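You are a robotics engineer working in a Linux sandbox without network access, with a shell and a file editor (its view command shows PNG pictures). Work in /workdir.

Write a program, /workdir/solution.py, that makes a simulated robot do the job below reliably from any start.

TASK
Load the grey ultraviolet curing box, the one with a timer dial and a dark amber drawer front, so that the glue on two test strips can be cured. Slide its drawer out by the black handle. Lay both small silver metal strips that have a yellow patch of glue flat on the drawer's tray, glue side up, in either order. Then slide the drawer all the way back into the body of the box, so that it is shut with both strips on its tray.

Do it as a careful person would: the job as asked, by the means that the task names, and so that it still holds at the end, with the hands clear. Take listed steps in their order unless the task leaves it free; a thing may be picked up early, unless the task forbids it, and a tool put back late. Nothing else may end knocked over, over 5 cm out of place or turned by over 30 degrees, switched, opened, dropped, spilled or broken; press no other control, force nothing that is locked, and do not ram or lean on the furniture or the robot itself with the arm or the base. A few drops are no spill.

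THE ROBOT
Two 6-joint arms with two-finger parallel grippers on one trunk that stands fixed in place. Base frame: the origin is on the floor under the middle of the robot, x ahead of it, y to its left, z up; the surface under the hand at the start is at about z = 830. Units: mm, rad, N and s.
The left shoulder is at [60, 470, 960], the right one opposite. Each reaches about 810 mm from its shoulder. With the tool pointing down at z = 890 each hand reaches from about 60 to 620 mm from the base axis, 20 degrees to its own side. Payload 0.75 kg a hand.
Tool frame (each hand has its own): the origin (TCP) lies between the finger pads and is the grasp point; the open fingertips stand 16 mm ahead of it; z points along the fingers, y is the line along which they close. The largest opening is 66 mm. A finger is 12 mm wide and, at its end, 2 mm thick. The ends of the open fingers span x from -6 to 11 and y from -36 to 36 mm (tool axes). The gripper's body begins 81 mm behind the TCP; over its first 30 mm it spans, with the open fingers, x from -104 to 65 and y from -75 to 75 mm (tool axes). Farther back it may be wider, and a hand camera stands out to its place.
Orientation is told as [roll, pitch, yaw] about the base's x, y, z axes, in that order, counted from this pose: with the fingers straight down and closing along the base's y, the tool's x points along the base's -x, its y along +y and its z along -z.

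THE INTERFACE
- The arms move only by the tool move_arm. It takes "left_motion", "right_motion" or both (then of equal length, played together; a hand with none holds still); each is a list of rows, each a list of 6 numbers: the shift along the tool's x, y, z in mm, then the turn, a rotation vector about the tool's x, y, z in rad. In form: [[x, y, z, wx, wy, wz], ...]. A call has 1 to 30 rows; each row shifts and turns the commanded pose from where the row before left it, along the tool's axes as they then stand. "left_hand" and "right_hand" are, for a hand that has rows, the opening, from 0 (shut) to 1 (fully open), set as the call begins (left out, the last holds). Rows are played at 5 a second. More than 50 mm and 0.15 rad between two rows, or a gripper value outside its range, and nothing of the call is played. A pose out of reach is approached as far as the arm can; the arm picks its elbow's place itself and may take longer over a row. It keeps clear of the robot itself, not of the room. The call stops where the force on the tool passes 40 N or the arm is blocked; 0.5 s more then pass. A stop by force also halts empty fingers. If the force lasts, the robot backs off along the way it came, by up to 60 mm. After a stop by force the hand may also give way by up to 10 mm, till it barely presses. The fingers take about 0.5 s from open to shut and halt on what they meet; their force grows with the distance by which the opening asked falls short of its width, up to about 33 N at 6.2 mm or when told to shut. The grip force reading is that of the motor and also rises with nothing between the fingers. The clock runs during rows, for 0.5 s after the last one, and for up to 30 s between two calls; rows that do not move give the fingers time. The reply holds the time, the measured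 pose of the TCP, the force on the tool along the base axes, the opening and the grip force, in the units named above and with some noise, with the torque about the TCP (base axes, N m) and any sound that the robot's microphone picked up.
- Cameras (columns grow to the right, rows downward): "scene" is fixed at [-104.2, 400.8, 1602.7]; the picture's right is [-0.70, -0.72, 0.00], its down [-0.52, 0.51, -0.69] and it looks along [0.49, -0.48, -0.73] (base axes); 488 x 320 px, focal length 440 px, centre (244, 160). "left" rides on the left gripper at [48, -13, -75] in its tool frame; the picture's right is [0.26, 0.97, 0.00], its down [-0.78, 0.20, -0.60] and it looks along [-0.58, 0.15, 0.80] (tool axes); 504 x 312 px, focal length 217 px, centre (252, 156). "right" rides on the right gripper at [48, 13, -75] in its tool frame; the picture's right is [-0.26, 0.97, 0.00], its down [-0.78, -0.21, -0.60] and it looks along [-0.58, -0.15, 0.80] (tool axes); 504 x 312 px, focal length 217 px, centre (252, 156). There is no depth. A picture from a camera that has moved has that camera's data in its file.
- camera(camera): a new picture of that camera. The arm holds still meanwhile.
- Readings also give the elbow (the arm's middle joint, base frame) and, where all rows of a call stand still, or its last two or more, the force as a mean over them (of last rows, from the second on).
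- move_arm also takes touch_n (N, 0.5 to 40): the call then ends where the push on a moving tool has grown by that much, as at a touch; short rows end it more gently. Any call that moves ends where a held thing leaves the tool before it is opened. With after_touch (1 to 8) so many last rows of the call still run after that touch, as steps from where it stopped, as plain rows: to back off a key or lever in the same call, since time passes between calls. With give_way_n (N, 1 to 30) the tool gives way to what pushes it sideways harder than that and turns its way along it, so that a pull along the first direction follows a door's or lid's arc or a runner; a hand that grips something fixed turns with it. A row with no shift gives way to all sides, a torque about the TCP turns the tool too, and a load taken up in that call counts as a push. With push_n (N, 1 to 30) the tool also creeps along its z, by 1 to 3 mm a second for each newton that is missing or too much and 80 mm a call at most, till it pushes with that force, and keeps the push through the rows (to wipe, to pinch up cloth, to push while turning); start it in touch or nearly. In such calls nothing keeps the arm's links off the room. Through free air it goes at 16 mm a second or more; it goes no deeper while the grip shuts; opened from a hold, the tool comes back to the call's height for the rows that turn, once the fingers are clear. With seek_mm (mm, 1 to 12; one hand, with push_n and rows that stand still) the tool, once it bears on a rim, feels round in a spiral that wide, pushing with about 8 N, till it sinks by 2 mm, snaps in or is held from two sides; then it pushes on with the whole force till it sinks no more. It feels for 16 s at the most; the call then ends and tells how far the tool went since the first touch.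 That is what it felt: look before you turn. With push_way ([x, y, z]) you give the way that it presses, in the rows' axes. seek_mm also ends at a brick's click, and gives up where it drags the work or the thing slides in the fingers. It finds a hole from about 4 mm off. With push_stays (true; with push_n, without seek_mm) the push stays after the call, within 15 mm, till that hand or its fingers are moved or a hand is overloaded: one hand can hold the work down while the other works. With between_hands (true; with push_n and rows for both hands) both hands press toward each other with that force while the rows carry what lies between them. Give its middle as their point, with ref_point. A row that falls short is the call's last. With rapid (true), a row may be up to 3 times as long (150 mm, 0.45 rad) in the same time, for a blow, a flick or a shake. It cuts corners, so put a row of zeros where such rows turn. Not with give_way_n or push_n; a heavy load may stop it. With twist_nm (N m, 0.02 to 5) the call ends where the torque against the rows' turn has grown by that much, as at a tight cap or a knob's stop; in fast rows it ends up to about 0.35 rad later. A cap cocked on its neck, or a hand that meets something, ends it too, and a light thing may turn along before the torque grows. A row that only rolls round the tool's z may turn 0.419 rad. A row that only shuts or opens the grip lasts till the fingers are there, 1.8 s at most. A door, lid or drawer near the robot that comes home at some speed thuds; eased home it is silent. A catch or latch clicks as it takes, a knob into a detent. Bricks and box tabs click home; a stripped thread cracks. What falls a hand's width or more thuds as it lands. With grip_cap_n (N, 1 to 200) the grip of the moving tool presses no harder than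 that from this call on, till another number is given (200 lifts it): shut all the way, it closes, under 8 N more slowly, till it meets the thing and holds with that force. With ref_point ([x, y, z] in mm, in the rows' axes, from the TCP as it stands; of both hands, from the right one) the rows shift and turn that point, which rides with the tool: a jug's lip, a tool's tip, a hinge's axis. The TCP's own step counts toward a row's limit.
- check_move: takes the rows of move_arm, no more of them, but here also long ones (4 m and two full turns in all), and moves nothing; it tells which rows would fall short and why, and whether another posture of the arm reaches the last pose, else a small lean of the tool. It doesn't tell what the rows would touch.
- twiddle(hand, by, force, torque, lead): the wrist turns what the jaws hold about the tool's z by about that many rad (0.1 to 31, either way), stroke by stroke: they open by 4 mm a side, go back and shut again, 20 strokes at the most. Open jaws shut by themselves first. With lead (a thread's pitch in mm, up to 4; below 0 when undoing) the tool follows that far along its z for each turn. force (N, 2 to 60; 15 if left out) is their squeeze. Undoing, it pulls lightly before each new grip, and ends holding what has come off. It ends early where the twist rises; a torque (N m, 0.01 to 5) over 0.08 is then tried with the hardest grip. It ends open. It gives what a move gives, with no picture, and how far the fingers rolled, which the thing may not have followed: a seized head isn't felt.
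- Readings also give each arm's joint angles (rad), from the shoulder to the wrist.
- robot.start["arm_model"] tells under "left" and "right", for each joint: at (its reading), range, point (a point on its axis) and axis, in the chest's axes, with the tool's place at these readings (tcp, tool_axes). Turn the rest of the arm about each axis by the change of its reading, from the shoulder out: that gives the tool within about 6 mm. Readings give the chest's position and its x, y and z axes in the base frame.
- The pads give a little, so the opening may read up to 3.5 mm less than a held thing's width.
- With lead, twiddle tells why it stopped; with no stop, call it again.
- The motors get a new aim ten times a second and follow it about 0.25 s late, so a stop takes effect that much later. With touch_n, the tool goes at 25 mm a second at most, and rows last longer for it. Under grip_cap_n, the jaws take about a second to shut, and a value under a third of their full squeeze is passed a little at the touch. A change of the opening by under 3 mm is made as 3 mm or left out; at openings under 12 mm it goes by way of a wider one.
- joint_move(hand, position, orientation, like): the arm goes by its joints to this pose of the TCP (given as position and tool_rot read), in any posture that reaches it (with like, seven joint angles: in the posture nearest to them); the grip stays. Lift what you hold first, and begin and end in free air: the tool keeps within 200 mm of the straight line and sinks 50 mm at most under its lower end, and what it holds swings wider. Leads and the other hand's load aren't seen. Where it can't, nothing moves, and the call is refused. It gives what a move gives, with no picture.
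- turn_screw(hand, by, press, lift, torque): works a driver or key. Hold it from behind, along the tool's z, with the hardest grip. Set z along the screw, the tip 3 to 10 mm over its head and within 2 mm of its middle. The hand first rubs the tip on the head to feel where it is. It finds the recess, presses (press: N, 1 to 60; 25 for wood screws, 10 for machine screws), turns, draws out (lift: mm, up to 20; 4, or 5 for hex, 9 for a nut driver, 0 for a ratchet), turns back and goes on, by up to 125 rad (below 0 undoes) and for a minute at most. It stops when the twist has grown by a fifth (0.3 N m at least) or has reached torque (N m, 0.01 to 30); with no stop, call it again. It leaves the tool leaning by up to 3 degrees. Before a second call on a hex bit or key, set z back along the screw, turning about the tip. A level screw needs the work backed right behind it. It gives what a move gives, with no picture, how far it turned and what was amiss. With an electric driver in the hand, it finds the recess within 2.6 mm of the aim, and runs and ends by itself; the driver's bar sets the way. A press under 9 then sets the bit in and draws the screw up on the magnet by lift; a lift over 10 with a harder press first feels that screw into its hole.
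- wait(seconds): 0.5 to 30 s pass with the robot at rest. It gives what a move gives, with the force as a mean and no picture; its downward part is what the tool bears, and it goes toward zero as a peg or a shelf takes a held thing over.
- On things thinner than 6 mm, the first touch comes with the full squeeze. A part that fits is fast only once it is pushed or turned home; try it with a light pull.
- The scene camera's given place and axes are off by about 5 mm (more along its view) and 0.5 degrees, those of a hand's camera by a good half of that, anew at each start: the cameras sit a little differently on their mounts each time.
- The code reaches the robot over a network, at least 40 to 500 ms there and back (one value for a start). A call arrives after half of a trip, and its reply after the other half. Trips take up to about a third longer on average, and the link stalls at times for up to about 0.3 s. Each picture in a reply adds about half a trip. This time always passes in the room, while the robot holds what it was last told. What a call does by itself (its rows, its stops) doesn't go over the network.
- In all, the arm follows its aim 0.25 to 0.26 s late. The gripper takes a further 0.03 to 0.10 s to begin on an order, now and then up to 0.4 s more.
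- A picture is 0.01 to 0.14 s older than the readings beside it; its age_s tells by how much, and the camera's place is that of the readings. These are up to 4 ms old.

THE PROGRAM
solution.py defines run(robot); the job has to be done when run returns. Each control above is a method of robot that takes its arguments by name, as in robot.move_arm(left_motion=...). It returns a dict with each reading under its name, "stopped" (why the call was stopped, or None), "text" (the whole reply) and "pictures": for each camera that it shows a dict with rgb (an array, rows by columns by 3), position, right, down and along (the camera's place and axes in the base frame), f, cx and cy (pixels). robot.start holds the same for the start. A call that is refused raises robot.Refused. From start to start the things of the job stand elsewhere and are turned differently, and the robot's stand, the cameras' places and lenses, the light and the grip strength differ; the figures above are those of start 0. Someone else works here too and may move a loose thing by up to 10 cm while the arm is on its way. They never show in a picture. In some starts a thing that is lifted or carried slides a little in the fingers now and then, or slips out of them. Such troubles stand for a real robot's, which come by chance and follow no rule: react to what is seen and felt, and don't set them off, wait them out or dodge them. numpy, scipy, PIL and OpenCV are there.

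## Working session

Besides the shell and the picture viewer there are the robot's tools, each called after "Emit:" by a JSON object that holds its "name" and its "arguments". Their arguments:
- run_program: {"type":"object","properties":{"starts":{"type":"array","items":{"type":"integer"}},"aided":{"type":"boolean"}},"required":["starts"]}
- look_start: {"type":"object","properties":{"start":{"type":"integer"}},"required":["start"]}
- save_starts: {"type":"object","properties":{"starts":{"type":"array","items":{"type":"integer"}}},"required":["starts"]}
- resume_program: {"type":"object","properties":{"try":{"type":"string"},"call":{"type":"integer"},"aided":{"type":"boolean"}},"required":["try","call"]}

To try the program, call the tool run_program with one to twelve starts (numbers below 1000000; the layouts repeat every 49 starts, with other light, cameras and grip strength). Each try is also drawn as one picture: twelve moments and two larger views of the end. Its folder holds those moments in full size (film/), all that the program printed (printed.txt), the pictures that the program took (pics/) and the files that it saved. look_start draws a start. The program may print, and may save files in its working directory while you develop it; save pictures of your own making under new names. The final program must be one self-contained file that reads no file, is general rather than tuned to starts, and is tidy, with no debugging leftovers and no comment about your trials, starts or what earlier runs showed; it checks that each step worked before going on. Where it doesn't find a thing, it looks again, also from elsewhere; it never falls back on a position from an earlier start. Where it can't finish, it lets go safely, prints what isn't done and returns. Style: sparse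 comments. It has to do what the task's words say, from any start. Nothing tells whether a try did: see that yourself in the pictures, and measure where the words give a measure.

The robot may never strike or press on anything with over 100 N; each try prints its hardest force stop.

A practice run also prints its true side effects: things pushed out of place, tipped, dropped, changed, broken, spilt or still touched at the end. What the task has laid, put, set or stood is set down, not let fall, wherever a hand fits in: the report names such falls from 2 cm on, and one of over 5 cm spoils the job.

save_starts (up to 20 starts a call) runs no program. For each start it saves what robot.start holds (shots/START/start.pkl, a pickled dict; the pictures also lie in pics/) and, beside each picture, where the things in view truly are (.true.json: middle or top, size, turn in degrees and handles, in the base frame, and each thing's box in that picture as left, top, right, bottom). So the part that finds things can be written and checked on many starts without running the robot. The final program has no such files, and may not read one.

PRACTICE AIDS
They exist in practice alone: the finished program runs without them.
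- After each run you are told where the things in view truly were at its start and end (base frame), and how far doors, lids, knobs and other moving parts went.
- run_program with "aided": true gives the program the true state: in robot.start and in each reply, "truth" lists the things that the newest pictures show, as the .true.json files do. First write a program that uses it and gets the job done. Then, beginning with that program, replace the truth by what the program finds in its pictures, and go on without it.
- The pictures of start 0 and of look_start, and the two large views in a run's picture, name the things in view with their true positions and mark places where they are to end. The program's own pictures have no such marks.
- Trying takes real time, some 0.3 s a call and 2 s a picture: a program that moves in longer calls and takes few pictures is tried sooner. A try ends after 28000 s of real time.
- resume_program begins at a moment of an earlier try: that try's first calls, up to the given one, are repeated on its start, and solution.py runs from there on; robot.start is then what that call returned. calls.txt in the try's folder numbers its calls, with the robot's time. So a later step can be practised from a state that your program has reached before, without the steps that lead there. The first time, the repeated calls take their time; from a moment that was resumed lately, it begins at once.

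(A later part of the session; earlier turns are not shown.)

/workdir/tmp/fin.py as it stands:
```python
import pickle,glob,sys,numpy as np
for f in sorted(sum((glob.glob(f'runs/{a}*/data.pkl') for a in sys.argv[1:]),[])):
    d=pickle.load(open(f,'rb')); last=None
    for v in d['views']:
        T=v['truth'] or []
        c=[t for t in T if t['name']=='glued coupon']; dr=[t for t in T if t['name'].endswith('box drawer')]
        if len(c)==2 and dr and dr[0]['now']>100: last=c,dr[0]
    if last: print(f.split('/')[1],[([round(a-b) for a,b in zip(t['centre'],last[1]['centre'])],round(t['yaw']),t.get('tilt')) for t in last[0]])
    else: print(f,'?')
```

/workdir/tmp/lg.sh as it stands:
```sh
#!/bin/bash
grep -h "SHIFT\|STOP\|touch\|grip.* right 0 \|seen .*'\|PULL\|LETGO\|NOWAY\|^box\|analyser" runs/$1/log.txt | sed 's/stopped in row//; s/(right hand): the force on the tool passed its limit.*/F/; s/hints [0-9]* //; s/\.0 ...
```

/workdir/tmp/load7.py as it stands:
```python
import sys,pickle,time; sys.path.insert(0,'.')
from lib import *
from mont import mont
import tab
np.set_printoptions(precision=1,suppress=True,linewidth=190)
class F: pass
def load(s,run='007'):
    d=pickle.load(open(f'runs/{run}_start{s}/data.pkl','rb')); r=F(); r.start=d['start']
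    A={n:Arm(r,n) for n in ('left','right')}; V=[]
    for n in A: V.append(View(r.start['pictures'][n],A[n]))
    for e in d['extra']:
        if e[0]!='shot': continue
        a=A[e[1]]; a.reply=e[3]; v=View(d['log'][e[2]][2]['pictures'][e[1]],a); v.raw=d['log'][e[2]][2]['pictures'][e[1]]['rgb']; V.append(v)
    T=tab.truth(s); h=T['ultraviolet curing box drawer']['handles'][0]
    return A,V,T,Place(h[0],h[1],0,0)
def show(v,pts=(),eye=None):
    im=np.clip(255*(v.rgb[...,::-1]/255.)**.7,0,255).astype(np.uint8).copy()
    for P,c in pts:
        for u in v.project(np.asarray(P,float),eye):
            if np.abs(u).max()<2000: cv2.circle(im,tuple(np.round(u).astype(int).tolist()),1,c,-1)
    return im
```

Emit:
{"name": "run_program", "arguments": {"starts": [132,133,134,135,136,138,139,140,143,144,145], "aided": true}}

```text
start 132: the program ran to its end; ended at 355 s after 181 calls; force stops 0; side effects: none; picture: runs/028_start132/film.png
truly, at the start (base frame, mm): ultraviolet curing box drawer middle [687.0, 150.0, 867.0], slid to 0.0 (shut 0.0, open 200.0); glued coupon middle [461.0, 19.0, 834.0], turned 148.0 degrees; glued coupon middle [561.0, -58.0, 835.0], turned -98.0 degrees; ultraviolet curing box start button middle [597.0, 200.0, 978.0], slid to -0.0 (shut 0.0, open 3.0); ultraviolet curing box power button middle [597.0, 265.0, 978.0], slid to -0.0 (shut 0.0, open 3.0); ultraviolet curing box timer dial middle [590.0, 50.0, 1002.0], turned to 0.0 degrees (shut 0.0, open 160.0); ultraviolet curing box middle [750.0, 150.0, 945.0], turned -90.0 degrees; sixth compounding bench drawer middle [532.0, 95.0, 659.0], slid to 0.0 (shut 0.0, open 360.0); sheet mould middle [577.0, 510.0, 841.0], turned -90.0 degrees; mould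 top plate middle [646.0, 510.0, 853.0], turned -90.0 degrees
truly, at the end (base frame, mm): ultraviolet curing box drawer middle [687.0, 150.0, 867.0], slid to 0.0 (shut 0.0, open 200.0); moisture analyser power button middle [565.0, -300.0, 903.0], slid to -0.0 (shut 0.0, open 3.0); moisture analyser start button middle [565.0, -400.0, 903.0], slid to -0.0 (shut 0.0, open 3.0); sheet mould middle [577.0, 510.0, 841.0], turned -90.0 degrees; mould top plate middle [646.0, 510.0, 853.0], turned -90.0 degrees; ultraviolet curing box start button middle [597.0, 200.0, 978.0], slid to -0.0 (shut 0.0, open 3.0); moisture analyser lid middle [698.0, -350.0, 964.0], turned to -0.0 degrees (shut 0.0, open 85.0); sheet mould middle [577.0, 710.0, 841.0], turned -90.0 degrees
truly, parts that move: ultraviolet curing box drawer slides from 0 (shut) to 200 (open) mm: 0 at the start, 0 to 200 on the way, 0 at the end; ultraviolet curing box start button slides from 0 (shut) to 3 (open) mm: -0 at the start, -0 to -0 on the way, -0 at the end; ultraviolet curing box power button slides from 0 (shut) to 3 (open) mm: -0 at the start, -0 to -0 on the way, -0 at the end; ultraviolet curing box timer dial turns from 0 (shut) to 160 (open) degrees: 0 at the start, 0 to 0 on the way, 0 at the end; sixth compounding bench drawer slides from 0 (shut) to 360 (open) mm: 0 at the start, 0 to 0 on the way, 0 at the end; moisture analyser lid turns from 0 (shut) to 85 (open) degrees: -0 at the start, -0 to -0 on the way, -0 at the end; moisture analyser power button slides from 0 (shut) to 3 (open) mm: -0 at the start, -0 to -0 on the way, -0 at the end; moisture analyser start button slides from 0 (shut) to 3 (open) mm: -0 at the start, -0 to -0 on the way, -0 at the end
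Done: the drawer is shut with both strips on its tray.
i i k32 k16 (2) O (200) T i r i T (200) S (2) | on ['(173 -68 862 -133)', '(92 -61 862 101)'] calls 181 pics 29 cpu 15

start 133: the program ran to its end; ended at 219 s after 113 calls; force stops 1, the hardest at 40 N; side effects: none; picture: runs/028_start133/film.png
truly, at the start (base frame, mm): ultraviolet curing box drawer middle [587.0, 200.0, 867.0], slid to 0.0 (shut 0.0, open 200.0); glued coupon middle [336.0, 64.0, 834.0], turned 95.0 degrees; glued coupon middle [459.0, -131.0, 835.0], turned 147.0 degrees; ultraviolet curing box timer dial middle [490.0, 100.0, 1002.0], turned to 0.0 degrees (shut 0.0, open 160.0); ultraviolet curing box power button middle [497.0, 315.0, 978.0], slid to -0.0 (shut 0.0, open 3.0); ultraviolet curing box start button middle [497.0, 250.0, 978.0], slid to -0.0 (shut 0.0, open 3.0); ultraviolet curing box middle [650.0, 200.0, 945.0], turned -90.0 degrees; moisture analyser lid middle [598.0, -300.0, 964.0], turned to -0.0 degrees (shut 0.0, open 85.0)
truly, at the end (base frame, mm): ultraviolet curing box drawer middle [587.0, 200.0, 867.0], slid to 0.0 (shut 0.0, open 200.0); moisture analyser start button middle [465.0, -350.0, 903.0], slid to -0.0 (shut 0.0, open 3.0); moisture analyser power button middle [465.0, -250.0, 903.0], slid to -0.0 (shut 0.0, open 3.0); ultraviolet curing box power button middle [498.0, 315.0, 978.0], slid to -0.0 (shut 0.0, open 3.0); sheet mould middle [477.0, 560.0, 841.0], turned -90.0 degrees; mould top plate middle [546.0, 560.0, 853.0], turned -90.0 degrees; ultraviolet curing box start button middle [498.0, 250.0, 978.0], slid to -0.0 (shut 0.0, open 3.0); compression button middle [294.0, -520.0, 836.0], turned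 -95.0 degrees; moisture analyser lid middle [598.0, -300.0, 964.0], turned to -0.0 degrees (shut 0.0, open 85.0); compression button middle [364.0, -520.0, 836.0], turned -90.0 degrees; moisture analyser middle [600.0, -300.0, 905.0], turned -90.0 degrees; beaker middle [370.0, -660.0, 879.0], turned -90.0 degrees
truly, parts that move: ultraviolet curing box drawer slides from 0 (shut) to 200 (open) mm: 0 at the start, 0 to 200 on the way, 0 at the end; ultraviolet curing box timer dial turns from 0 (shut) to 160 (open) degrees: 0 at the start, 0 to 0 on the way, 0 at the end; ultraviolet curing box power button slides from 0 (shut) to 3 (open) mm: -0 at the start, -0 to -0 on the way, -0 at the end; ultraviolet curing box start button slides from 0 (shut) to 3 (open) mm: -0 at the start, -0 to -0 on the way, -0 at the end; moisture analyser lid turns from 0 (shut) to 85 (open) degrees: -0 at the start, -0 to -0 on the way, -0 at the end; sixth compounding bench drawer slides from 0 (shut) to 360 (open) mm: 0 at the start, 0 to 0 on the way, 0 at the end; moisture analyser power button slides from 0 (shut) to 3 (open) mm: -0 at the start, -0 to -0 on the way, -0 at the end; moisture analyser start button slides from 0 (shut) to 3 (open) mm: -0 at the start, -0 to -0 on the way, -0 at the end
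Done: the drawer is shut with both strips on its tray.
r (1) O (200) T T (197) S (1) | on ['(177 -58 862 -129)', '(106 -8 862 102)'] calls 113 pics 16 cpu 7 F

start 134: the program ran to its end; ended at 211 s after 118 calls; force stops 0; side effects: none; picture: runs/028_start134/film.png
truly, at the start (base frame, mm): ultraviolet curing box drawer middle [637.0, 200.0, 867.0], slid to 0.0 (shut 0.0, open 200.0); glued coupon middle [439.0, -124.0, 834.0], turned -158.0 degrees; glued coupon middle [498.0, 5.0, 835.0], turned 46.0 degrees; ultraviolet curing box timer dial middle [540.0, 100.0, 1002.0], turned to 0.0 degrees (shut 0.0, open 160.0); ultraviolet curing box start button middle [547.0, 250.0, 978.0], slid to -0.0 (shut 0.0, open 3.0); ultraviolet curing box power button middle [547.0, 315.0, 978.0], slid to -0.0 (shut 0.0, open 3.0); moisture analyser power button middle [515.0, -250.0, 903.0], slid to -0.0 (shut 0.0, open 3.0); ultraviolet curing box middle [700.0, 200.0, 945.0], turned -90.0 degrees; moisture analyser lid middle [648.0, -300.0, 964.0], turned to -0.0 degrees (shut 0.0, open 85.0)
truly, at the end (base frame, mm): ultraviolet curing box drawer middle [637.0, 200.0, 867.0], slid to 0.0 (shut 0.0, open 200.0); moisture analyser start button middle [515.0, -350.0, 903.0], slid to -0.0 (shut 0.0, open 3.0); moisture analyser power button middle [515.0, -250.0, 903.0], slid to -0.0 (shut 0.0, open 3.0); compression button middle [400.0, -459.0, 836.0], turned -95.0 degrees; sheet mould middle [527.0, 560.0, 841.0], turned -90.0 degrees; mould top plate middle [596.0, 560.0, 853.0], turned -90.0 degrees; compression button middle [470.0, -459.0, 836.0], turned -90.0 degrees; ultraviolet curing box start button middle [547.0,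 250.0, 978.0], slid to -0.0 (shut 0.0, open 3.0); moisture analyser lid middle [648.0, -300.0, 964.0], turned to -0.0 degrees (shut 0.0, open 85.0); sheet mould middle [527.0, 760.0, 841.0], turned -90.0 degrees; mould top plate middle [596.0, 760.0, 853.0], turned -90.0 degrees; beaker middle [420.0, -660.0, 879.0], turned -90.0 degrees
truly, parts that move: ultraviolet curing box drawer slides from 0 (shut) to 200 (open) mm: 0 at the start, 0 to 200 on the way, 0 at the end; ultraviolet curing box timer dial turns from 0 (shut) to 160 (open) degrees: 0 at the start, 0 to 0 on the way, 0 at the end; ultraviolet curing box start button slides from 0 (shut) to 3 (open) mm: -0 at the start, -0 to -0 on the way, -0 at the end; ultraviolet curing box power button slides from 0 (shut) to 3 (open) mm: -0 at the start, -0 to -0 on the way, -0 at the end; moisture analyser power button slides from 0 (shut) to 3 (open) mm: -0 at the start, -0 to -0 on the way, -0 at the end; moisture analyser lid turns from 0 (shut) to 85 (open) degrees: -0 at the start, -0 to -0 on the way, -0 at the end; sixth compounding bench drawer slides from 0 (shut) to 360 (open) mm: 0 at the start, 0 to 0 on the way, 0 at the end; moisture analyser start button slides from 0 (shut) to 3 (open) mm: -0 at the start, -0 to -0 on the way, -0 at the end
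Done: the drawer is shut with both strips on its tray.
(1) O (199) T k16 T i (196) S (0) | on ['(107 -69 862 85)', '(159 -71 862 -110)'] calls 118 pics 19 cpu 8

start 135: the program ran to its end; ended at 364 s after 185 calls; force stops 0; side effects: none; picture: runs/028_start135/film.png
truly, at the start (base frame, mm): ultraviolet curing box drawer middle [637.0, 100.0, 867.0], slid to 0.0 (shut 0.0, open 200.0); glued coupon middle [362.0, -104.0, 834.0], turned -178.0 degrees; glued coupon middle [605.0, -192.0, 835.0], turned -173.0 degrees; ultraviolet curing box timer dial middle [540.0, 0.0, 1002.0], turned to 0.0 degrees (shut 0.0, open 160.0); hot press pump lever middle [563.0, 845.0, 1073.0], turned to -0.0 degrees (shut 0.0, open 28.0); sheet mould middle [527.0, 660.0, 841.0], turned -90.0 degrees; mould top plate middle [596.0, 660.0, 853.0], turned -90.0 degrees; moisture analyser power button middle [515.0, -350.0, 903.0], slid to -0.0 (shut 0.0, open 3.0); sheet mould middle [527.0, 460.0, 841.0], turned -90.0 degrees; moisture analyser lid middle [648.0, -400.0, 964.0], turned to -0.0 degrees (shut 0.0, open 85.0); ultraviolet curing box middle [700.0, 100.0, 945.0], turned -90.0 degrees
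truly, at the end (base frame, mm): ultraviolet curing box drawer middle [637.0, 100.0, 867.0], slid to 0.0 (shut 0.0, open 200.0); moisture analyser power button middle [515.0, -350.0, 903.0], slid to -0.0 (shut 0.0, open 3.0); moisture analyser start button middle [515.0, -450.0, 903.0], slid to -0.0 (shut 0.0, open 3.0); sheet mould middle [527.0, 460.0, 841.0], turned -90.0 degrees; mould top plate middle [596.0, 460.0, 853.0], turned -90.0 degrees; sheet mould middle [527.0, 660.0, 841.0], turned -90.0 degrees; mould top plate middle [596.0, 660.0, 853.0], turned -90.0 degrees; moisture analyser lid middle [648.0, -400.0, 964.0], turned to -0.0 degrees (shut 0.0, open 85.0); ultraviolet curing box timer dial middle [540.0, 0.0, 1002.0], turned to 0.0 degrees (shut 0.0, open 160.0); hot press pump lever middle [563.0, 845.0, 1073.0], turned to -0.0 degrees (shut 0.0, open 28.0); ultraviolet curing box start button middle [548.0, 150.0, 978.0], slid to -0.0 (shut 0.0, open 3.0)
truly, parts that move: ultraviolet curing box drawer slides from 0 (shut) to 200 (open) mm: 0 at the start, 0 to 200 on the way, 0 at the end; ultraviolet curing box timer dial turns from 0 (shut) to 160 (open) degrees: 0 at the start, 0 to 0 on the way, 0 at the end; hot press pump lever turns from 0 (shut) to 28 (open) degrees: -0 at the start, -0 to -0 on the way, -0 at the end; moisture analyser power button slides from 0 (shut) to 3 (open) mm: -0 at the start, -0 to -0 on the way, -0 at the end; moisture analyser lid turns from 0 (shut) to 85 (open) degrees: -0 at the start, -0 to -0 on the way, -0 at the end; ultraviolet curing box start button slides from 0 (shut) to 3 (open) mm: -0 at the start, -0 to -0 on the way, -0 at the end; ultraviolet curing box power button slides from 0 (shut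) to 3 (open) mm: -0 at the start, -0 to -0 on the way, -0 at the end; moisture analyser start button slides from 0 (shut) to 3 (open) mm: -0 at the start, -0 to -0 on the way, -0 at the end
Done: the drawer is shut with both strips on its tray.
i i (0) O (199) T LETGO T LETGO i T (199) S (-1) r (-0) O (199) T i (199) S (-0) | on ['(147 -18 862 -126)', '(169 -72 862 50)'] calls 185 pics 31 cpu 18 slip slip

start 136: the program ran to its end; ended at 293 s after 151 calls; force stops 0; side effects: none; picture: runs/028_start136/film.png
truly, at the start (base frame, mm): ultraviolet curing box drawer middle [687.0, 150.0, 867.0], slid to 0.0 (shut 0.0, open 200.0); glued coupon middle [435.0, 25.0, 834.0], turned -86.0 degrees; glued coupon middle [492.0, -106.0, 835.0], turned -80.0 degrees; ultraviolet curing box start button middle [597.0, 200.0, 978.0], slid to -0.0 (shut 0.0, open 3.0); ultraviolet curing box timer dial middle [590.0, 50.0, 1002.0], turned to 0.0 degrees (shut 0.0, open 160.0); ultraviolet curing box power button middle [597.0, 265.0, 978.0], slid to -0.0 (shut 0.0, open 3.0); moisture analyser power button middle [565.0, -300.0, 903.0], slid to -0.0 (shut 0.0, open 3.0); moisture analyser lid middle [698.0, -350.0, 964.0], turned to -0.0 degrees (shut 0.0, open 85.0); ultraviolet curing box middle [750.0, 150.0, 945.0], turned -90.0 degrees
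truly, at the end (base frame, mm): ultraviolet curing box drawer middle [687.0, 150.0, 867.0], slid to 0.0 (shut 0.0, open 200.0); moisture analyser power button middle [565.0, -300.0, 903.0], slid to -0.0 (shut 0.0, open 3.0); moisture analyser start button middle [565.0, -400.0, 903.0], slid to -0.0 (shut 0.0, open 3.0); sheet mould middle [577.0, 510.0, 841.0], turned -90.0 degrees; mould top plate middle [646.0, 510.0, 853.0], turned -90.0 degrees; moisture analyser lid middle [698.0, -350.0, 964.0], turned to -0.0 degrees (shut 0.0, open 85.0); ultraviolet curing box start button middle [597.0, 200.0, 978.0], slid to -0.0 (shut 0.0, open 3.0); compression button middle [526.0, -570.0, 836.0], turned -95.0 degrees
truly, parts that move: ultraviolet curing box drawer slides from 0 (shut) to 200 (open) mm: 0 at the start, 0 to 200 on the way, 0 at the end; ultraviolet curing box start button slides from 0 (shut) to 3 (open) mm: -0 at the start, -0 to -0 on the way, -0 at the end; ultraviolet curing box timer dial turns from 0 (shut) to 160 (open) degrees: 0 at the start, 0 to 0 on the way, 0 at the end; ultraviolet curing box power button slides from 0 (shut) to 3 (open) mm: -0 at the start, -0 to -0 on the way, -0 at the end; moisture analyser power button slides from 0 (shut) to 3 (open) mm: -0 at the start, -0 to -0 on the way, -0 at the end; moisture analyser lid turns from 0 (shut) to 85 (open) degrees: -0 at the start, -0 to -0 on the way, -0 at the end; moisture analyser start button slides from 0 (shut) to 3 (open) mm: -0 at the start, -0 to -0 on the way, -0 at the end; sixth compounding bench drawer slides from 0 (shut) to 360 (open) mm: 0 at the start, 0 to 0 on the way, 0 at the end
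Done: the drawer is shut with both strips on its tray.
r LETGO r (0) O (199) T r T (197) S (1) | on ['(91 -51 862 101)', '(168 -54 862 69)'] calls 151 pics 21 cpu 12 slip

start 138: the program ran to its end; ended at 239 s after 118 calls; force stops 1, the hardest at 40 N; side effects: none; picture: runs/028_start138/film.png
truly, at the start (base frame, mm): ultraviolet curing box drawer middle [637.0, 100.0, 867.0], slid to 0.0 (shut 0.0, open 200.0); glued coupon middle [354.0, -252.0, 834.0], turned -58.0 degrees; glued coupon middle [494.0, -94.0, 835.0], turned 77.0 degrees; hot press pump lever middle [563.0, 845.0, 1073.0], turned to -0.0 degrees (shut 0.0, open 28.0); ultraviolet curing box timer dial middle [540.0, 0.0, 1002.0], turned to 0.0 degrees (shut 0.0, open 160.0); sheet mould middle [527.0, 660.0, 841.0], turned -90.0 degrees; mould top plate middle [596.0, 660.0, 853.0], turned -90.0 degrees; moisture analyser power button middle [515.0, -350.0, 903.0], slid to -0.0 (shut 0.0, open 3.0); sheet mould middle [527.0, 460.0, 841.0], turned -90.0 degrees; mould top plate middle [596.0, 460.0, 853.0], turned -90.0 degrees; moisture analyser lid middle [648.0, -400.0, 964.0], turned to -0.0 degrees (shut 0.0, open 85.0)
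truly, at the end (base frame, mm): ultraviolet curing box drawer middle [637.0, 100.0, 867.0], slid to 0.0 (shut 0.0, open 200.0); moisture analyser power button middle [515.0, -350.0, 903.0], slid to -0.0 (shut 0.0, open 3.0); moisture analyser start button middle [515.0, -450.0, 903.0], slid to -0.0 (shut 0.0, open 3.0); sheet mould middle [527.0, 460.0, 841.0], turned -90.0 degrees; mould top plate middle [596.0, 460.0, 853.0], turned -90.0 degrees; moisture analyser lid middle [648.0, -400.0, 964.0], turned to -0.0 degrees (shut 0.0, open 85.0); sheet mould middle [527.0, 660.0, 841.0], turned -90.0 degrees; mould top plate middle [596.0, 660.0, 853.0], turned -90.0 degrees; ultraviolet curing box timer dial middle [540.0, 0.0, 1002.0], turned to 0.0 degrees (shut 0.0, open 160.0); compression button middle [329.0, -620.0, 836.0], turned -95.0 degrees; compression button middle [399.0, -620.0, 836.0], turned -90.0 degrees; ultraviolet curing box start button middle [547.0, 150.0, 978.0], slid to -0.0 (shut 0.0, open 3.0)
truly, parts that move: ultraviolet curing box drawer slides from 0 (shut) to 200 (open) mm: 0 at the start, 0 to 200 on the way, 0 at the end; hot press pump lever turns from 0 (shut) to 28 (open) degrees: -0 at the start, -0 to -0 on the way, -0 at the end; ultraviolet curing box timer dial turns from 0 (shut) to 160 (open) degrees: 0 at the start, 0 to 0 on the way, 0 at the end; moisture analyser power button slides from 0 (shut) to 3 (open) mm: -0 at the start, -0 to -0 on the way, -0 at the end; moisture analyser lid turns from 0 (shut) to 85 (open) degrees: -0 at the start, -0 to -0 on the way, -0 at the end; ultraviolet curing box start button slides from 0 (shut) to 3 (open) mm: -0 at the start, -0 to -0 on the way, -0 at the end; ultraviolet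 curing box power button slides from 0 (shut) to 3 (open) mm: -0 at the start, -0 to -0 on the way, -0 at the end; sixth compounding bench drawer slides from 0 (shut) to 360 (open) mm: 0 at the start, 0 to 0 on the way, 0 at the end
Done: the drawer is shut with both strips on its tray.
i (1) O (199) T i T LETGO i T i (199) S (1) | on ['(169 -63 862 58)', '(111 -41 862 -121)'] calls 118 pics 21 cpu 8 slip F

start 139: the program ran to its end; ended at 296 s after 157 calls; force stops 2, the hardest at 40 N; side effects: none; picture: runs/028_start139/film.png
truly, at the start (base frame, mm): ultraviolet curing box drawer middle [637.0, 200.0, 867.0], slid to 0.0 (shut 0.0, open 200.0); glued coupon middle [565.0, -32.0, 834.0], turned 88.0 degrees; glued coupon middle [377.0, -11.0, 835.0], turned 123.0 degrees; ultraviolet curing box timer dial middle [540.0, 100.0, 1002.0], turned to 0.0 degrees (shut 0.0, open 160.0); ultraviolet curing box start button middle [547.0, 250.0, 978.0], slid to -0.0 (shut 0.0, open 3.0); ultraviolet curing box power button middle [547.0, 315.0, 978.0], slid to -0.0 (shut 0.0, open 3.0); moisture analyser start button middle [515.0, -350.0, 903.0], slid to -0.0 (shut 0.0, open 3.0); ultraviolet curing box middle [700.0, 200.0, 945.0], turned -90.0 degrees
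truly, at the end (base frame, mm): ultraviolet curing box drawer middle [637.0, 200.0, 867.0], slid to 0.0 (shut 0.0, open 200.0); moisture analyser start button middle [515.0, -350.0, 903.0], slid to -0.0 (shut 0.0, open 3.0); moisture analyser power button middle [515.0, -250.0, 903.0], slid to -0.0 (shut 0.0, open 3.0); ultraviolet curing box start button middle [547.0, 250.0, 978.0], slid to -0.0 (shut 0.0, open 3.0); sheet mould middle [527.0, 560.0, 841.0], turned -90.0 degrees; mould top plate middle [596.0, 560.0, 853.0], turned -90.0 degrees; compression button middle [456.0, -520.0, 836.0], turned -95.0 degrees; moisture analyser lid middle [648.0, -300.0, 964.0], turned to -0.0 degrees (shut 0.0, open 85.0); compression button middle [526.0, -520.0, 836.0], turned -90.0 degrees; beaker middle [420.0, -660.0, 879.0], turned -90.0 degrees
truly, parts that move: ultraviolet curing box drawer slides from 0 (shut) to 200 (open) mm: 0 at the start, 0 to 200 on the way, 0 at the end; ultraviolet curing box timer dial turns from 0 (shut) to 160 (open) degrees: 0 at the start, 0 to 0 on the way, 0 at the end; ultraviolet curing box start button slides from 0 (shut) to 3 (open) mm: -0 at the start, -0 to -0 on the way, -0 at the end; ultraviolet curing box power button slides from 0 (shut) to 3 (open) mm: -0 at the start, -0 to -0 on the way, -0 at the end; moisture analyser start button slides from 0 (shut) to 3 (open) mm: -0 at the start, -0 to -0 on the way, -0 at the end; moisture analyser lid turns from 0 (shut) to 85 (open) degrees: -0 at the start, -0 to -0 on the way, -0 at the end; sixth compounding bench drawer slides from 0 (shut) to 360 (open) mm: 0 at the start, 0 to 0 on the way, 0 at the end; moisture analyser power button slides from 0 (shut) to 3 (open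) mm: -0 at the start, -0 to -0 on the way, -0 at the end
Done: the drawer is shut with both strips on its tray.
i i i i h i (1) O (199) T k8 T (199) S (1) | on ['(108 -68 862 91)', '(173 -57 862 67)'] calls 157 pics 27 cpu 10 F F

start 140: the program ran to its end; ended at 268 s after 136 calls; force stops 0; side effects: none; picture: runs/028_start140/film.png
truly, at the start (base frame, mm): ultraviolet curing box drawer middle [687.0, 0.0, 867.0], slid to 0.0 (shut 0.0, open 200.0); glued coupon middle [535.0, -204.0, 834.0], turned 128.0 degrees; glued coupon middle [674.0, -245.0, 835.0], turned -76.0 degrees; ultraviolet curing box timer dial middle [590.0, -100.0, 1002.0], turned to 0.0 degrees (shut 0.0, open 160.0); ultraviolet curing box start button middle [597.0, 50.0, 978.0], slid to -0.0 (shut 0.0, open 3.0); ultraviolet curing box power button middle [597.0, 115.0, 978.0], slid to -0.0 (shut 0.0, open 3.0); moisture analyser start button middle [565.0, -550.0, 903.0], slid to -0.0 (shut 0.0, open 3.0)
truly, at the end (base frame, mm): ultraviolet curing box drawer middle [687.0, 0.0, 867.0], slid to 0.0 (shut 0.0, open 200.0); moisture analyser power button middle [565.0, -450.0, 903.0], slid to -0.0 (shut 0.0, open 3.0); ultraviolet curing box timer dial middle [590.0, -100.0, 1002.0], turned to 0.0 degrees (shut 0.0, open 160.0); hot press pump lever middle [613.0, 745.0, 1073.0], turned to -0.0 degrees (shut 0.0, open 28.0); sheet mould middle [577.0, 560.0, 841.0], turned -90.0 degrees; mould top plate middle [646.0, 560.0, 853.0], turned -90.0 degrees; sheet mould middle [577.0, 360.0, 841.0], turned -90.0 degrees; mould top plate middle [646.0, 360.0, 853.0], turned -90.0 degrees
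truly, parts that move: ultraviolet curing box drawer slides from 0 (shut) to 200 (open) mm: 0 at the start, 0 to 200 on the way, 0 at the end; ultraviolet curing box timer dial turns from 0 (shut) to 160 (open) degrees: 0 at the start, 0 to 0 on the way, 0 at the end; ultraviolet curing box start button slides from 0 (shut) to 3 (open) mm: -0 at the start, -0 to -0 on the way, -0 at the end; ultraviolet curing box power button slides from 0 (shut) to 3 (open) mm: -0 at the start, -0 to -0 on the way, -0 at the end; moisture analyser start button slides from 0 (shut) to 3 (open) mm: -0 at the start, -0 to -0 on the way, -0 at the end; moisture analyser power button slides from 0 (shut) to 3 (open) mm: -0 at the start, -0 to -0 on the way, -0 at the end; sixth compounding bench drawer slides from 0 (shut) to 360 (open) mm: 0 at the start, 0 to 0 on the way, 0 at the end; hot press pump lever turns from 0 (shut) to 28 (open) degrees: -0 at the start, -0 to -0 on the way, -0 at the end
Done: the drawer is shut with both strips on its tray.
i k16 k32 (3) O (199) T T (199) S (3) | on ['(154 -69 862 -140)', '(133 -24 862 -141)'] calls 136 pics 19 cpu 15

start 143: the program ran to its end; ended at 256 s after 120 calls; force stops 0; side effects: none; picture: runs/028_start143/film.png
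truly, at the start (base frame, mm): ultraviolet curing box drawer middle [587.0, 100.0, 867.0], slid to 0.0 (shut 0.0, open 200.0); glued coupon middle [351.0, -251.0, 834.0], turned 100.0 degrees; glued coupon middle [403.0, -47.0, 835.0], turned 136.0 degrees; hot press pump lever middle [513.0, 845.0, 1073.0], turned to -0.0 degrees (shut 0.0, open 28.0); ultraviolet curing box timer dial middle [490.0, 0.0, 1002.0], turned to 0.0 degrees (shut 0.0, open 160.0); sheet mould middle [477.0, 660.0, 841.0], turned -90.0 degrees; mould top plate middle [546.0, 660.0, 853.0], turned -90.0 degrees; ultraviolet curing box start button middle [497.0, 150.0, 978.0], slid to -0.0 (shut 0.0, open 3.0); sheet mould middle [477.0, 460.0, 841.0], turned -90.0 degrees; mould top plate middle [546.0, 460.0, 853.0], turned -90.0 degrees; hot press lower platen middle [600.0, 1050.0, 1041.0], slid to -0.0 (shut 0.0, open 84.0)
truly, at the end (base frame, mm): ultraviolet curing box drawer middle [587.0, 100.0, 867.0], slid to 0.0 (shut 0.0, open 200.0); moisture analyser power button middle [465.0, -350.0, 903.0], slid to -0.0 (shut 0.0, open 3.0); moisture analyser start button middle [465.0, -450.0, 903.0], slid to -0.0 (shut 0.0, open 3.0); sheet mould middle [477.0, 460.0, 841.0], turned -90.0 degrees; mould top plate middle [546.0, 460.0, 853.0], turned -90.0 degrees; moisture analyser lid middle [598.0, -400.0, 964.0], turned to -0.0 degrees (shut 0.0, open 85.0); sheet mould middle [477.0, 660.0, 841.0], turned -90.0 degrees; mould top plate middle [546.0, 660.0, 853.0], turned -90.0 degrees; ultraviolet curing box timer dial middle [490.0, 0.0, 1002.0], turned to 0.0 degrees (shut 0.0, open 160.0); hot press pump lever middle [513.0, 845.0, 1073.0], turned to -0.0 degrees (shut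 0.0, open 28.0); compression button middle [286.0, -620.0, 836.0], turned -95.0 degrees; compression button middle [356.0, -620.0, 836.0], turned -90.0 degrees; moisture analyser middle [600.0, -400.0, 905.0], turned -90.0 degrees; ultraviolet curing box start button middle [497.0, 150.0, 978.0], slid to -0.0 (shut 0.0, open 3.0)
truly, parts that move: ultraviolet curing box drawer slides from 0 (shut) to 200 (open) mm: 0 at the start, 0 to 200 on the way, 0 at the end; hot press pump lever turns from 0 (shut) to 28 (open) degrees: -0 at the start, -0 to -0 on the way, -0 at the end; ultraviolet curing box timer dial turns from 0 (shut) to 160 (open) degrees: 0 at the start, 0 to 0 on the way, 0 at the end; ultraviolet curing box start button slides from 0 (shut) to 3 (open) mm: -0 at the start, -0 to -0 on the way, -0 at the end; hot press lower platen slides from 0 (shut) to 84 (open) mm: -0 at the start, -0 to -0 on the way, -0 at the end; moisture analyser lid turns from 0 (shut) to 85 (open) degrees: -0 at the start, -0 to -0 on the way, -0 at the end; moisture analyser power button slides from 0 (shut) to 3 (open) mm: -0 at the start, -0 to -0 on the way, -0 at the end; ultraviolet curing box power button slides from 0 (shut) to 3 (open) mm: -0 at the start, -0 to -0 on the way, -0 at the end
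Done: the drawer is shut with both strips on its tray.
i k16 (2) O (198) T T (199) S (1) | on ['(172 -68 862 -130)', '(140 -17 862 -141)'] calls 120 pics 18 cpu 12

start 144: the program ran to its end; ended at 298 s after 134 calls; force stops 0; side effects: none; picture: runs/028_start144/film.png
truly, at the start (base frame, mm): ultraviolet curing box drawer middle [587.0, 150.0, 867.0], slid to 0.0 (shut 0.0, open 200.0); glued coupon middle [295.0, -218.0, 834.0], turned 102.0 degrees; glued coupon middle [505.0, -186.0, 835.0], turned 79.0 degrees; ultraviolet curing box timer dial middle [490.0, 50.0, 1002.0], turned to 0.0 degrees (shut 0.0, open 160.0); hot press pump lever middle [513.0, 895.0, 1073.0], turned to -0.0 degrees (shut 0.0, open 28.0); sheet mould middle [477.0, 710.0, 841.0], turned -90.0 degrees; mould top plate middle [546.0, 710.0, 853.0], turned -90.0 degrees; moisture analyser lid middle [598.0, -350.0, 964.0], turned to -0.0 degrees (shut 0.0, open 85.0); sheet mould middle [477.0, 510.0, 841.0], turned -90.0 degrees; mould top plate middle [546.0, 510.0, 853.0], turned -90.0 degrees; moisture analyser middle [600.0, -350.0, 905.0], turned -90.0 degrees; ultraviolet curing box middle [650.0, 150.0, 945.0], turned -90.0 degrees
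truly, at the end (base frame, mm): ultraviolet curing box drawer middle [587.0, 150.0, 867.0], slid to 0.0 (shut 0.0, open 200.0); moisture analyser power button middle [465.0, -300.0, 903.0], slid to -0.0 (shut 0.0, open 3.0); moisture analyser start button middle [465.0, -400.0, 903.0], slid to -0.0 (shut 0.0, open 3.0); sheet mould middle [477.0, 510.0, 841.0], turned -90.0 degrees; mould top plate middle [546.0, 510.0, 853.0], turned -90.0 degrees; moisture analyser lid middle [598.0, -350.0, 964.0], turned to -0.0 degrees (shut 0.0, open 85.0); ultraviolet curing box start button middle [497.0, 200.0, 978.0], slid to -0.0 (shut 0.0, open 3.0); sheet mould middle [477.0, 710.0, 841.0], turned -90.0 degrees; mould top plate middle [546.0, 710.0, 853.0], turned -90.0 degrees; moisture analyser middle [600.0, -350.0, 905.0], turned -90.0 degrees; ultraviolet curing box timer dial middle [490.0, 50.0, 1002.0], turned to 0.0 degrees (shut 0.0, open 160.0); compression button middle [350.0, -633.0, 836.0], turned -95.0 degrees; hot press pump lever middle [513.0, 895.0, 1073.0], turned to -0.0 degrees (shut 0.0, open 28.0); compression button middle [420.0, -633.0, 836.0], turned -90.0 degrees
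truly, parts that move: ultraviolet curing box drawer slides from 0 (shut) to 200 (open) mm: 0 at the start, 0 to 200 on the way, 0 at the end; ultraviolet curing box timer dial turns from 0 (shut) to 160 (open) degrees: 0 at the start, 0 to 0 on the way, 0 at the end; hot press pump lever turns from 0 (shut) to 28 (open) degrees: -0 at the start, -0 to -0 on the way, -0 at the end; moisture analyser lid turns from 0 (shut) to 85 (open) degrees: -0 at the start, -0 to -0 on the way, -0 at the end; ultraviolet curing box start button slides from 0 (shut) to 3 (open) mm: -0 at the start, -0 to -0 on the way, -0 at the end; ultraviolet curing box power button slides from 0 (shut) to 3 (open) mm: -0 at the start, -0 to -0 on the way, -0 at the end; sixth compounding bench drawer slides from 0 (shut) to 360 (open) mm: 0 at the start, 0 to 0 on the way, 0 at the end; moisture analyser power button slides from 0 (shut) to 3 (open) mm: -0 at the start, -0 to -0 on the way, -0 at the end
Done: the drawer is shut with both strips on its tray.
i i k32 (1) O (200) i T T i (200) S (1) | on ['(110 -61 862 -119)', '(167 -64 862 -129)'] calls 134 pics 27 cpu 12

start 145: the program ran to its end; ended at 303 s after 155 calls; force stops 0; side effects: none; picture: runs/028_start145/film.png
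truly, at the start (base frame, mm): ultraviolet curing box drawer middle [587.0, 200.0, 867.0], slid to 0.0 (shut 0.0, open 200.0); glued coupon middle [403.0, -153.0, 834.0], turned 154.0 degrees; glued coupon middle [369.0, 24.0, 835.0], turned -79.0 degrees; ultraviolet curing box start button middle [497.0, 250.0, 978.0], slid to -0.0 (shut 0.0, open 3.0); ultraviolet curing box power button middle [497.0, 315.0, 978.0], slid to -0.0 (shut 0.0, open 3.0); ultraviolet curing box timer dial middle [490.0, 100.0, 1002.0], turned to 0.0 degrees (shut 0.0, open 160.0); ultraviolet curing box middle [650.0, 200.0, 945.0], turned -90.0 degrees; moisture analyser start button middle [465.0, -350.0, 903.0], slid to -0.0 (shut 0.0, open 3.0); sheet mould middle [477.0, 560.0, 841.0], turned -90.0 degrees; moisture analyser lid middle [598.0, -300.0, 964.0], turned to -0.0 degrees (shut 0.0, open 85.0); mould top plate middle [546.0, 560.0, 853.0], turned -90.0 degrees; sixth compounding bench drawer middle [432.0, 145.0, 659.0], slid to 0.0 (shut 0.0, open 360.0)
truly, at the end (base frame, mm): ultraviolet curing box drawer middle [587.0, 200.0, 867.0], slid to 0.0 (shut 0.0, open 200.0); moisture analyser start button middle [465.0, -350.0, 903.0], slid to -0.0 (shut 0.0, open 3.0); moisture analyser power button middle [465.0, -250.0, 903.0], slid to -0.0 (shut 0.0, open 3.0); sheet mould middle [477.0, 560.0, 841.0], turned -90.0 degrees; mould top plate middle [546.0, 560.0, 853.0], turned -90.0 degrees; ultraviolet curing box start button middle [497.0, 250.0, 978.0], slid to -0.0 (shut 0.0, open 3.0); moisture analyser lid middle [598.0, -300.0, 964.0], turned to -0.0 degrees (shut 0.0, open 85.0); compression button middle [350.0, -556.0, 836.0], turned -95.0 degrees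; moisture analyser middle [600.0, -300.0, 905.0], turned -90.0 degrees; sheet mould middle [477.0, 760.0, 841.0], turned -90.0 degrees; mould top plate middle [546.0, 760.0, 853.0], turned -90.0 degrees; beaker middle [370.0, -660.0, 879.0], turned -90.0 degrees
truly, parts that move: ultraviolet curing box drawer slides from 0 (shut) to 200 (open) mm: 0 at the start, 0 to 200 on the way, 0 at the end; ultraviolet curing box start button slides from 0 (shut) to 3 (open) mm: -0 at the start, -0 to -0 on the way, -0 at the end; ultraviolet curing box power button slides from 0 (shut) to 3 (open) mm: -0 at the start, -0 to -0 on the way, -0 at the end; ultraviolet curing box timer dial turns from 0 (shut) to 160 (open) degrees: 0 at the start, 0 to 0 on the way, 0 at the end; moisture analyser start button slides from 0 (shut) to 3 (open) mm: -0 at the start, -0 to -0 on the way, -0 at the end; moisture analyser lid turns from 0 (shut) to 85 (open) degrees: -0 at the start, -0 to -0 on the way, -0 at the end; sixth compounding bench drawer slides from 0 (shut) to 360 (open) mm: 0 at the start, 0 to 0 on the way, 0 at the end; moisture analyser power button slides from 0 (shut) to 3 (open) mm: -0 at the start, -0 to -0 on the way, -0 at the end
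Done: the drawer is shut with both strips on its tray.
i k32 r (2) O (199) T Gr T i (198) S (2) | on ['(116 -60 862 -83)', '(181 -42 862 -121)'] calls 155 pics 23 cpu 13
```

```bash
cd /workdir; python tmp/fin.py 028; tmp/lg.sh 028_start135 80 | grep -v "^analyser\|^box\|grip\|touch" | cut -c1-130; echo; grep -v "grip\|presettle" runs/028_start139/log.txt | sed -n '1,60p' | cut -c1-110
```

```text
028_start132 [([42, -75, -1], -133, 0), ([-34, -74, 0], 100, 0)]
028_start133 [([-23, -23, -1], 101, 0), ([44, -65, 0], -131, 0)]
028_start134 [([30, -69, -1], -112, 0), ([-20, -68, 0], 86, 0)]
028_start135 [([41, -74, -1], 51, 0), ([20, -22, 0], -128, 0)]
028_start136 [([-35, -63, -1], 101, 0), ([38, -62, 0], 69, 0)]
028_start138 [([-9, -55, -1], -121, 0), ([44, -65, 0], 57, 0)]
028_start139 [([41, -64, -1], 68, 0), ([-22, -73, 0], 90, 0)]
028_start140 [([5, -26, -1], -141, 0), ([26, -70, 0], -142, 0)]
028_start143 [([43, -71, -1], -131, 0), ([12, -26, 0], -141, 0)]
028_start144 [([-15, -65, -1], -122, 0), ([41, -68, 0], -132, 0)]
028_start145 [([51, -45, -1], -120, 0), ([-12, -64, 0], -83, 0)]
  seen 18 ['(596 -194 830 -173)'] [([362, -104, 834], -178), ([605, -192, 835], -173)]
  seen 22 ['(354 -105 830 -178)'] [([362, -104, 834], -178), ([605, -192, 835], -173)]
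PULL 33 199 198.7
SHIFT 38 open46 (596 -194 830 -173) -> (445 71 862 -140) [619 -191 832 7 30 0] [463 86 864 40 30 0] 3
  seen 39 ['(600 -198 830 -173)'] [([362, -104, 834], -178), ([605, -192, 835], -173)]
  STOP 47  6 (right hand): the held thing left the tool; the commanded pose is now the
 LETGO 47
  seen 51 ['(582 -183 830 -166)'] [([362, -104, 834], -178), ([587, -178, 835], -166)]
SHIFT 53 open46 (354 -105 830 -178) -> (413 56 862 100) [371 -104 832 182 22 0] [416 38 864 100 22 0] 3
  seen 54 ['(349 -107 830 -177)'] [([362, -104, 834], -178), ([587, -178, 835], -166)]
  STOP 65  10 (right hand): the held thing left the tool; the commanded pose is now th
 LETGO 65
  seen 72 ['(391 -73 830 -169)'] [([398, -70, 834], -171), ([587, -178, 835], -166)]
  seen 74 ['(393 -70 830 -171)'] [([398, -70, 834], -171), ([587, -178, 835], -166)]
SHIFT 75 open46 (582 -183 830 -166) -> (453 71 862 -130) [606 -177 833 14 36 0] [468 89 865 50 36 0] 4
  seen 76 ['(583 -184 830 -166)'] [([398, -70, 834], -171), ([587, -178, 835], -166)]
  seen 97 ['(455 75 862 -127)'] [([398, -70, 834], -171), ([457, 78, 867], -128)]
PULL 108 0 0
SHIFT 113 open46 (393 -70 830 -171) -> (436 -114 830 120) [414 -66 831 9 12 0] [447 -134 831 -60 12 0] 2
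  seen 114 ['(392 -75 830 -170)'] [([398, -70, 834], -171), ([657, 78, 867], -128)]
  seen 134 ['(434 -116 830 121)'] [([441, -111, 834], 121), ([657, 78, 867], -128)]
PULL 144 199 200
SHIFT 149 open46 (434 -116 830 121) -> (477 26 862 50) [443 -130 832 121 30 0] [466 13 864 50 30 0] 3
  seen 150 ['(432 -109 830 120)'] [([441, -111, 834], 121), ([457, 78, 867], -128)]
  seen 169 ['(476 24 862 50)'] [([478, 26, 866], 51), ([457, 78, 867], -128)]
  seen 172 ['(453 78 862 -126)', '(475 23 862 50)'] [([478, 26, 866], 51), ([457, 78, 867], -128)]
PULL 181 0 0

 pic 3 left [258 148 1077 -20 60 0]
 pic 5 left [379 245 999 -20 48 0]
 pic 8 right [312 12 1029 21 40 0]
 pic 10 right [380 89 948 46 40 0]
 pic 12 right [362 52 948 75 25 0]
box (511 204 0 1) [True, True, True, True, True] [-0.3  0.5 -0.5  3.1  1.1 -0. ] [ 1.2 -0.  -0.9 -2.1 -1.3 -1.
 pic 14 right [343 -128 1012 -10 35 0]
  seen 3 [] hints 0 
  seen 5 [] hints 1 
  seen 8 [] hints 2 
   fit (566 13 832 -90) 0.21 d309
  seen 10 [] hints 3 
   fit (572 21 830 -99) 0.21 d292
  seen 12 [] hints 4 
  seen 14 [] hints 5 [([565.0, -32.0, 834.0], 88.0), ([377.0, -11.0, 835.0], 123.0)]
analyser [array([  -8.4, -447.7,  906. ])]
 inspect [564.7  -0.9 836.5]
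 pic 16 right [464 -16 903 18 30 0]
   fit (567 -30 833 89) 1.00 d228
  seen 16 ['(567 -30 830 89)'] hints 5 [([565.0, -32.0, 834.0], 88.0), ([377.0, -11.0, 835.0], 123.0)]
 pic 18 right [352 -182 1076 72 0 0]
  seen 18 [] hints 2 [([565.0, -32.0, 834.0], 88.0), ([377.0, -11.0, 835.0], 123.0)]
 inspect [361.1  19.5 836.5]
 pic 20 right [339 -31 945 84 0 0]
   fit (378 -5 829 122) 1.00 d223
   fit (567 -23 828 89) 0.00 d321
  seen 20 ['(378 -5 830 122)'] hints 2 [([565.0, -32.0, 834.0], 88.0), ([377.0, -11.0, 835.0], 123.0)]
SHIFT 21 open59 (567 -30 830 89) -> (504 -66 830 16) [568 -43 832 57 30 0] [488 -71 832 16 30 0] 2
 pic 22 right [554 -64 871 57 29 0]
   fit (669 19 830 -92) 0.42 d230
  seen 22 [] hints 3 [([649.0, -33.0, 834.0], 79.0), ([377.0, -11.0, 835.0], 123.0)]
 inspect [567.1 -30.2 830. ]
 pic 25 right [467 -41 905 16 30 0]
   fit (655 -31 829 79) 1.00 d303
  seen 25 ['(655 -31 830 79)'] hints 3 [([649.0, -33.0, 834.0], 79.0), ([377.0, -11.0, 835.0], 123.0)]
 pic 27 right [420 15 884 -9 45 0]
  seen 27 [] hints 4 [([649.0, -33.0, 834.0], 79.0), ([377.0, -11.0, 835.0], 123.0)]
 pic 29 right [457 -38 952 16 14 0]
   fit (651 -26 830 78) 1.00 d329
  seen 29 ['(651 -26 830 78)'] hints 4 [([649.0, -33.0, 834.0], 79.0), ([377.0, -11.0, 835.0], 123.0)]
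SHIFT 30 open0 (651 -26 830 78) -> (551 -32 830 78) [663 -61 834 8 56 0] [563 -67 834 8 56 0] 0
 pic 31 right [622 -67 861 9 56 0]
  seen 31 [] hints 5 [([649.0, -33.0, 834.0], 79.0), ([377.0, -11.0, 835.0], 123.0)]
 inspect [650.8 -25.8 830. ]
 pic 34 right [549 -30 899 12 29 0]
   fit (656 -30 830 80) 1.00 d228
  seen 34 ['(656 -30 830 80)'] hints 5 [([649.0, -33.0, 834.0], 79.0), ([377.0, -11.0, 835.0], 123.0)]
  touch 42 aim 1 [ 2.2 -0.4  6.6] [-13.9, -13.0, 11.0]
 pic 48 right [527 -77 869 8 56 0]
  seen 48 [] hints 1 [([547.0, -39.0, 834.0], 78.0), ([377.0, -11.0, 835.0], 123.0)]
 inspect [551.  -31.9 830. ]
 pic 51 right [453 -1 897 -8 30 0]
   fit (550 -38 829 78) 1.00 d221
  seen 51 ['(550 -38 830 78)'] hints 1 [([547.0, -39.0, 834.0], 78.0), ([377.0, -11.0, 835.0], 123.0)]
 pic 54 left [451 233 998 -14 32 0]
 drawer 1.3 [0.0]
PULL 61 199.0 199.6
 pic 64 left [251 232 1002 -14 32 0]
 drawer 198.9 [200.0]
SHIFT 67 open46 (378 -5 830 122) -> (419 133 862 91) [387 -19 833 122 36 0] [419 117 865 91 36 0] 3
```

```bash
cd /workdir && cat tmp/sim.py | head -70
```

```text
"""offline planner simulation with the real Job.advance; top presses never work"""
from load7 import *
from multiprocessing import Pool
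import lib,os; np.set_printoptions(legacy="1.25")
def push(strip,p0,p1,mu=0.8):
    # quasi-static point push by a fingertip of radius 4
    x=np.array([strip.x,strip.y,strip.yaw]); n=int(np.linalg.norm(p1-p0)/0.5)+1
    for p in np.linspace(p0,p1,n):
        R=rot_z(x[2])[:2,:2]; o=(p-x[:2])@R; pen=np.array([44,16.5])-np.abs(o)
        if pen.min()<=0: continue
        k=pen.argmin(); nrm=np.zeros(2); nrm[k]=-np.sign(o[k]); v=((p1-p0)/n)@R; r=o-[3,0]; rp=np.array([-r[1],r[0]])
        M=np.eye(2)+np.outer(rp,rp)/22**2; F=np.linalg.solve(M,v); t=np.array([-nrm[1],nrm[0]])
        if F@nrm<=0 or abs(F@t)>mu*(F@nrm): F=nrm+mu*np.sign(F@t)*t
        F=F*pen[k]/max((M@F)@nrm,.2); x[:2]+=R@F; x[2]+=rp@F/22**2
    return Place(x[0],x[1],830,x[2])
class Sim(Job):
    def go(s,arm,pose,opening=66):
        c=Room(arm,s.scene.blocks(),min(opening,46)).route(s.at,pose)
        if c is None: s.log.append('noway'); return False
        s.at=pose; return True
    def slide_drawer(s,goal):
        s.log.append('O' if goal else 'S'); s.scene=s.scene.slid(goal); s.at=PARKED['right']; return True
    def shift(s,arm,m):
        s.scene.forget(m.strip); t=m.target; s.hemmed_in=False
        if os.environ.get('V'): print([(*s.scene.box.to_own(p.origin)[:2].round(),round(np.degrees(wrap(p.yaw)))) for p in (m.strip,t,*s.scene.strips)],np.degrees(m.end[3:5]))
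        if m.opening and m.strip.to_own(m.start[:3])[0]>0: s.log.append('G%.0f'%((m.opening-46)/24/DEG))
        elif m.opening: s.log.append('T' if on_tray(t) else 'r' if m.opening<47 else 'k%.0f'%((m.opening-46)/24/DEG))
        elif m.start[2]-TIP_HALF*np.sin(m.start[4])>831.5: s.log.append('TOP'); s.scene.strips+=(m.strip,); raise Stuck('top')
        else:
            s.log.append('h%.0f'%m.strip.distance(t))
        s.scene.strips+=(t,); s.at=backed_off(m.end,50)
def free(st,box,other):
    an=analyser_blocks(Place(box.x+5,box.y-450,0,0))[0]
    return lies_free([*box_blocks(box,0),an,strip_block(other)],[st],3)[0] and st.x-box.x>-170
def one(a):
    s,seed=a; t0=time.time(); r=F(); r.start=pickle.load(open(f'shots/{s}/start.pkl','rb')); J=Sim(r); J.log=[]; J.at=PARKED['right']
    T=tab.truth(s); h=T['ultraviolet curing box drawer']['handles'][0]; box=Place(h[0],h[1],0,0)
    S=[Place(*c['centre'][:2],830,np.radians(c['yaw'])) for c in T['coupons']]; rg=np.random.default_rng(seed*100+s); i=None; OUT=float(os.environ.get('OUT',0)); S=[p.moved(OUT*heading(np.arctan2(p.y+470,p.x-60))) for p in S]
    while seed:
        i=rg.integers(2); n=S[i].moved(rg.uniform(50,100)*heading(rg.uniform(0,6.28)))
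        if free(n,box,S[1-i]) and np.hypot(n.x-60,n.y+470)<810: S[i]=n; break
    J.scene=Scene(box=box,buttons=(np.array([h[0]-3,h[1]-447,906]),),surveyed=True,strips=tuple(S)); ok=False
    try:
        for _ in range(14):
            if all(map(J.scene.stowed,J.scene.strips)): ok=True; break
            J.advance()
    except Stuck as e: J.log.append(str(e)[-5:])
    d=lambda p:'(%d,%d,%d|%d)'%(*box.to_own(p.origin)[:2],np.degrees(wrap(p.yaw)),np.hypot(p.x-60,p.y+470))
    return ok,f'{s}/{seed} {int(h[0])},{int(h[1])} '+' '.join(J.log)+('' if ok else ' FAIL '+' '.join(d(p) for p in J.scene.strips if not on_tray(p)))+' %.0fs'%(time.time()-t0)
if __name__=='__main__':
    seeds=[int(x) for x in sys.argv[1].split(',')]; L=[int(a) for a in sys.argv[2:]] or range(49); n=0; jobs=[(s,k) for k in seeds for s in L]
    with Pool(2) as p:
        for ok,l in p.imap(one,jobs):
            n+=ok
            if not ok or len(jobs)<25: print(l,flush=True)
    print(n,'of',len(jobs))
```

```bash
cd /workdir && time OMP_NUM_THREADS=1 timeout 570 python tmp/sim.py 1,2
```

```text
24/1 510,100 O T S reach FAIL (278,-227,-40|805) 7s
3/2 460,100 h100 O T S TOP top FAIL (300,-308,90|748) 9s
4/2 560,200 O r T S TOP top FAIL (137,-320,53|726) 5s
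6/2 560,200 O T S reach FAIL (171,-321,-155|756) 3s
26/2 510,200 O T S TOP top FAIL (204,-238,45|784) 4s
48/2 410,150 O T S reach FAIL (348,-229,-42|800) 6s
92 of 98
real	4m21.986s
user	8m7.093s
sys	0m22.563s
```

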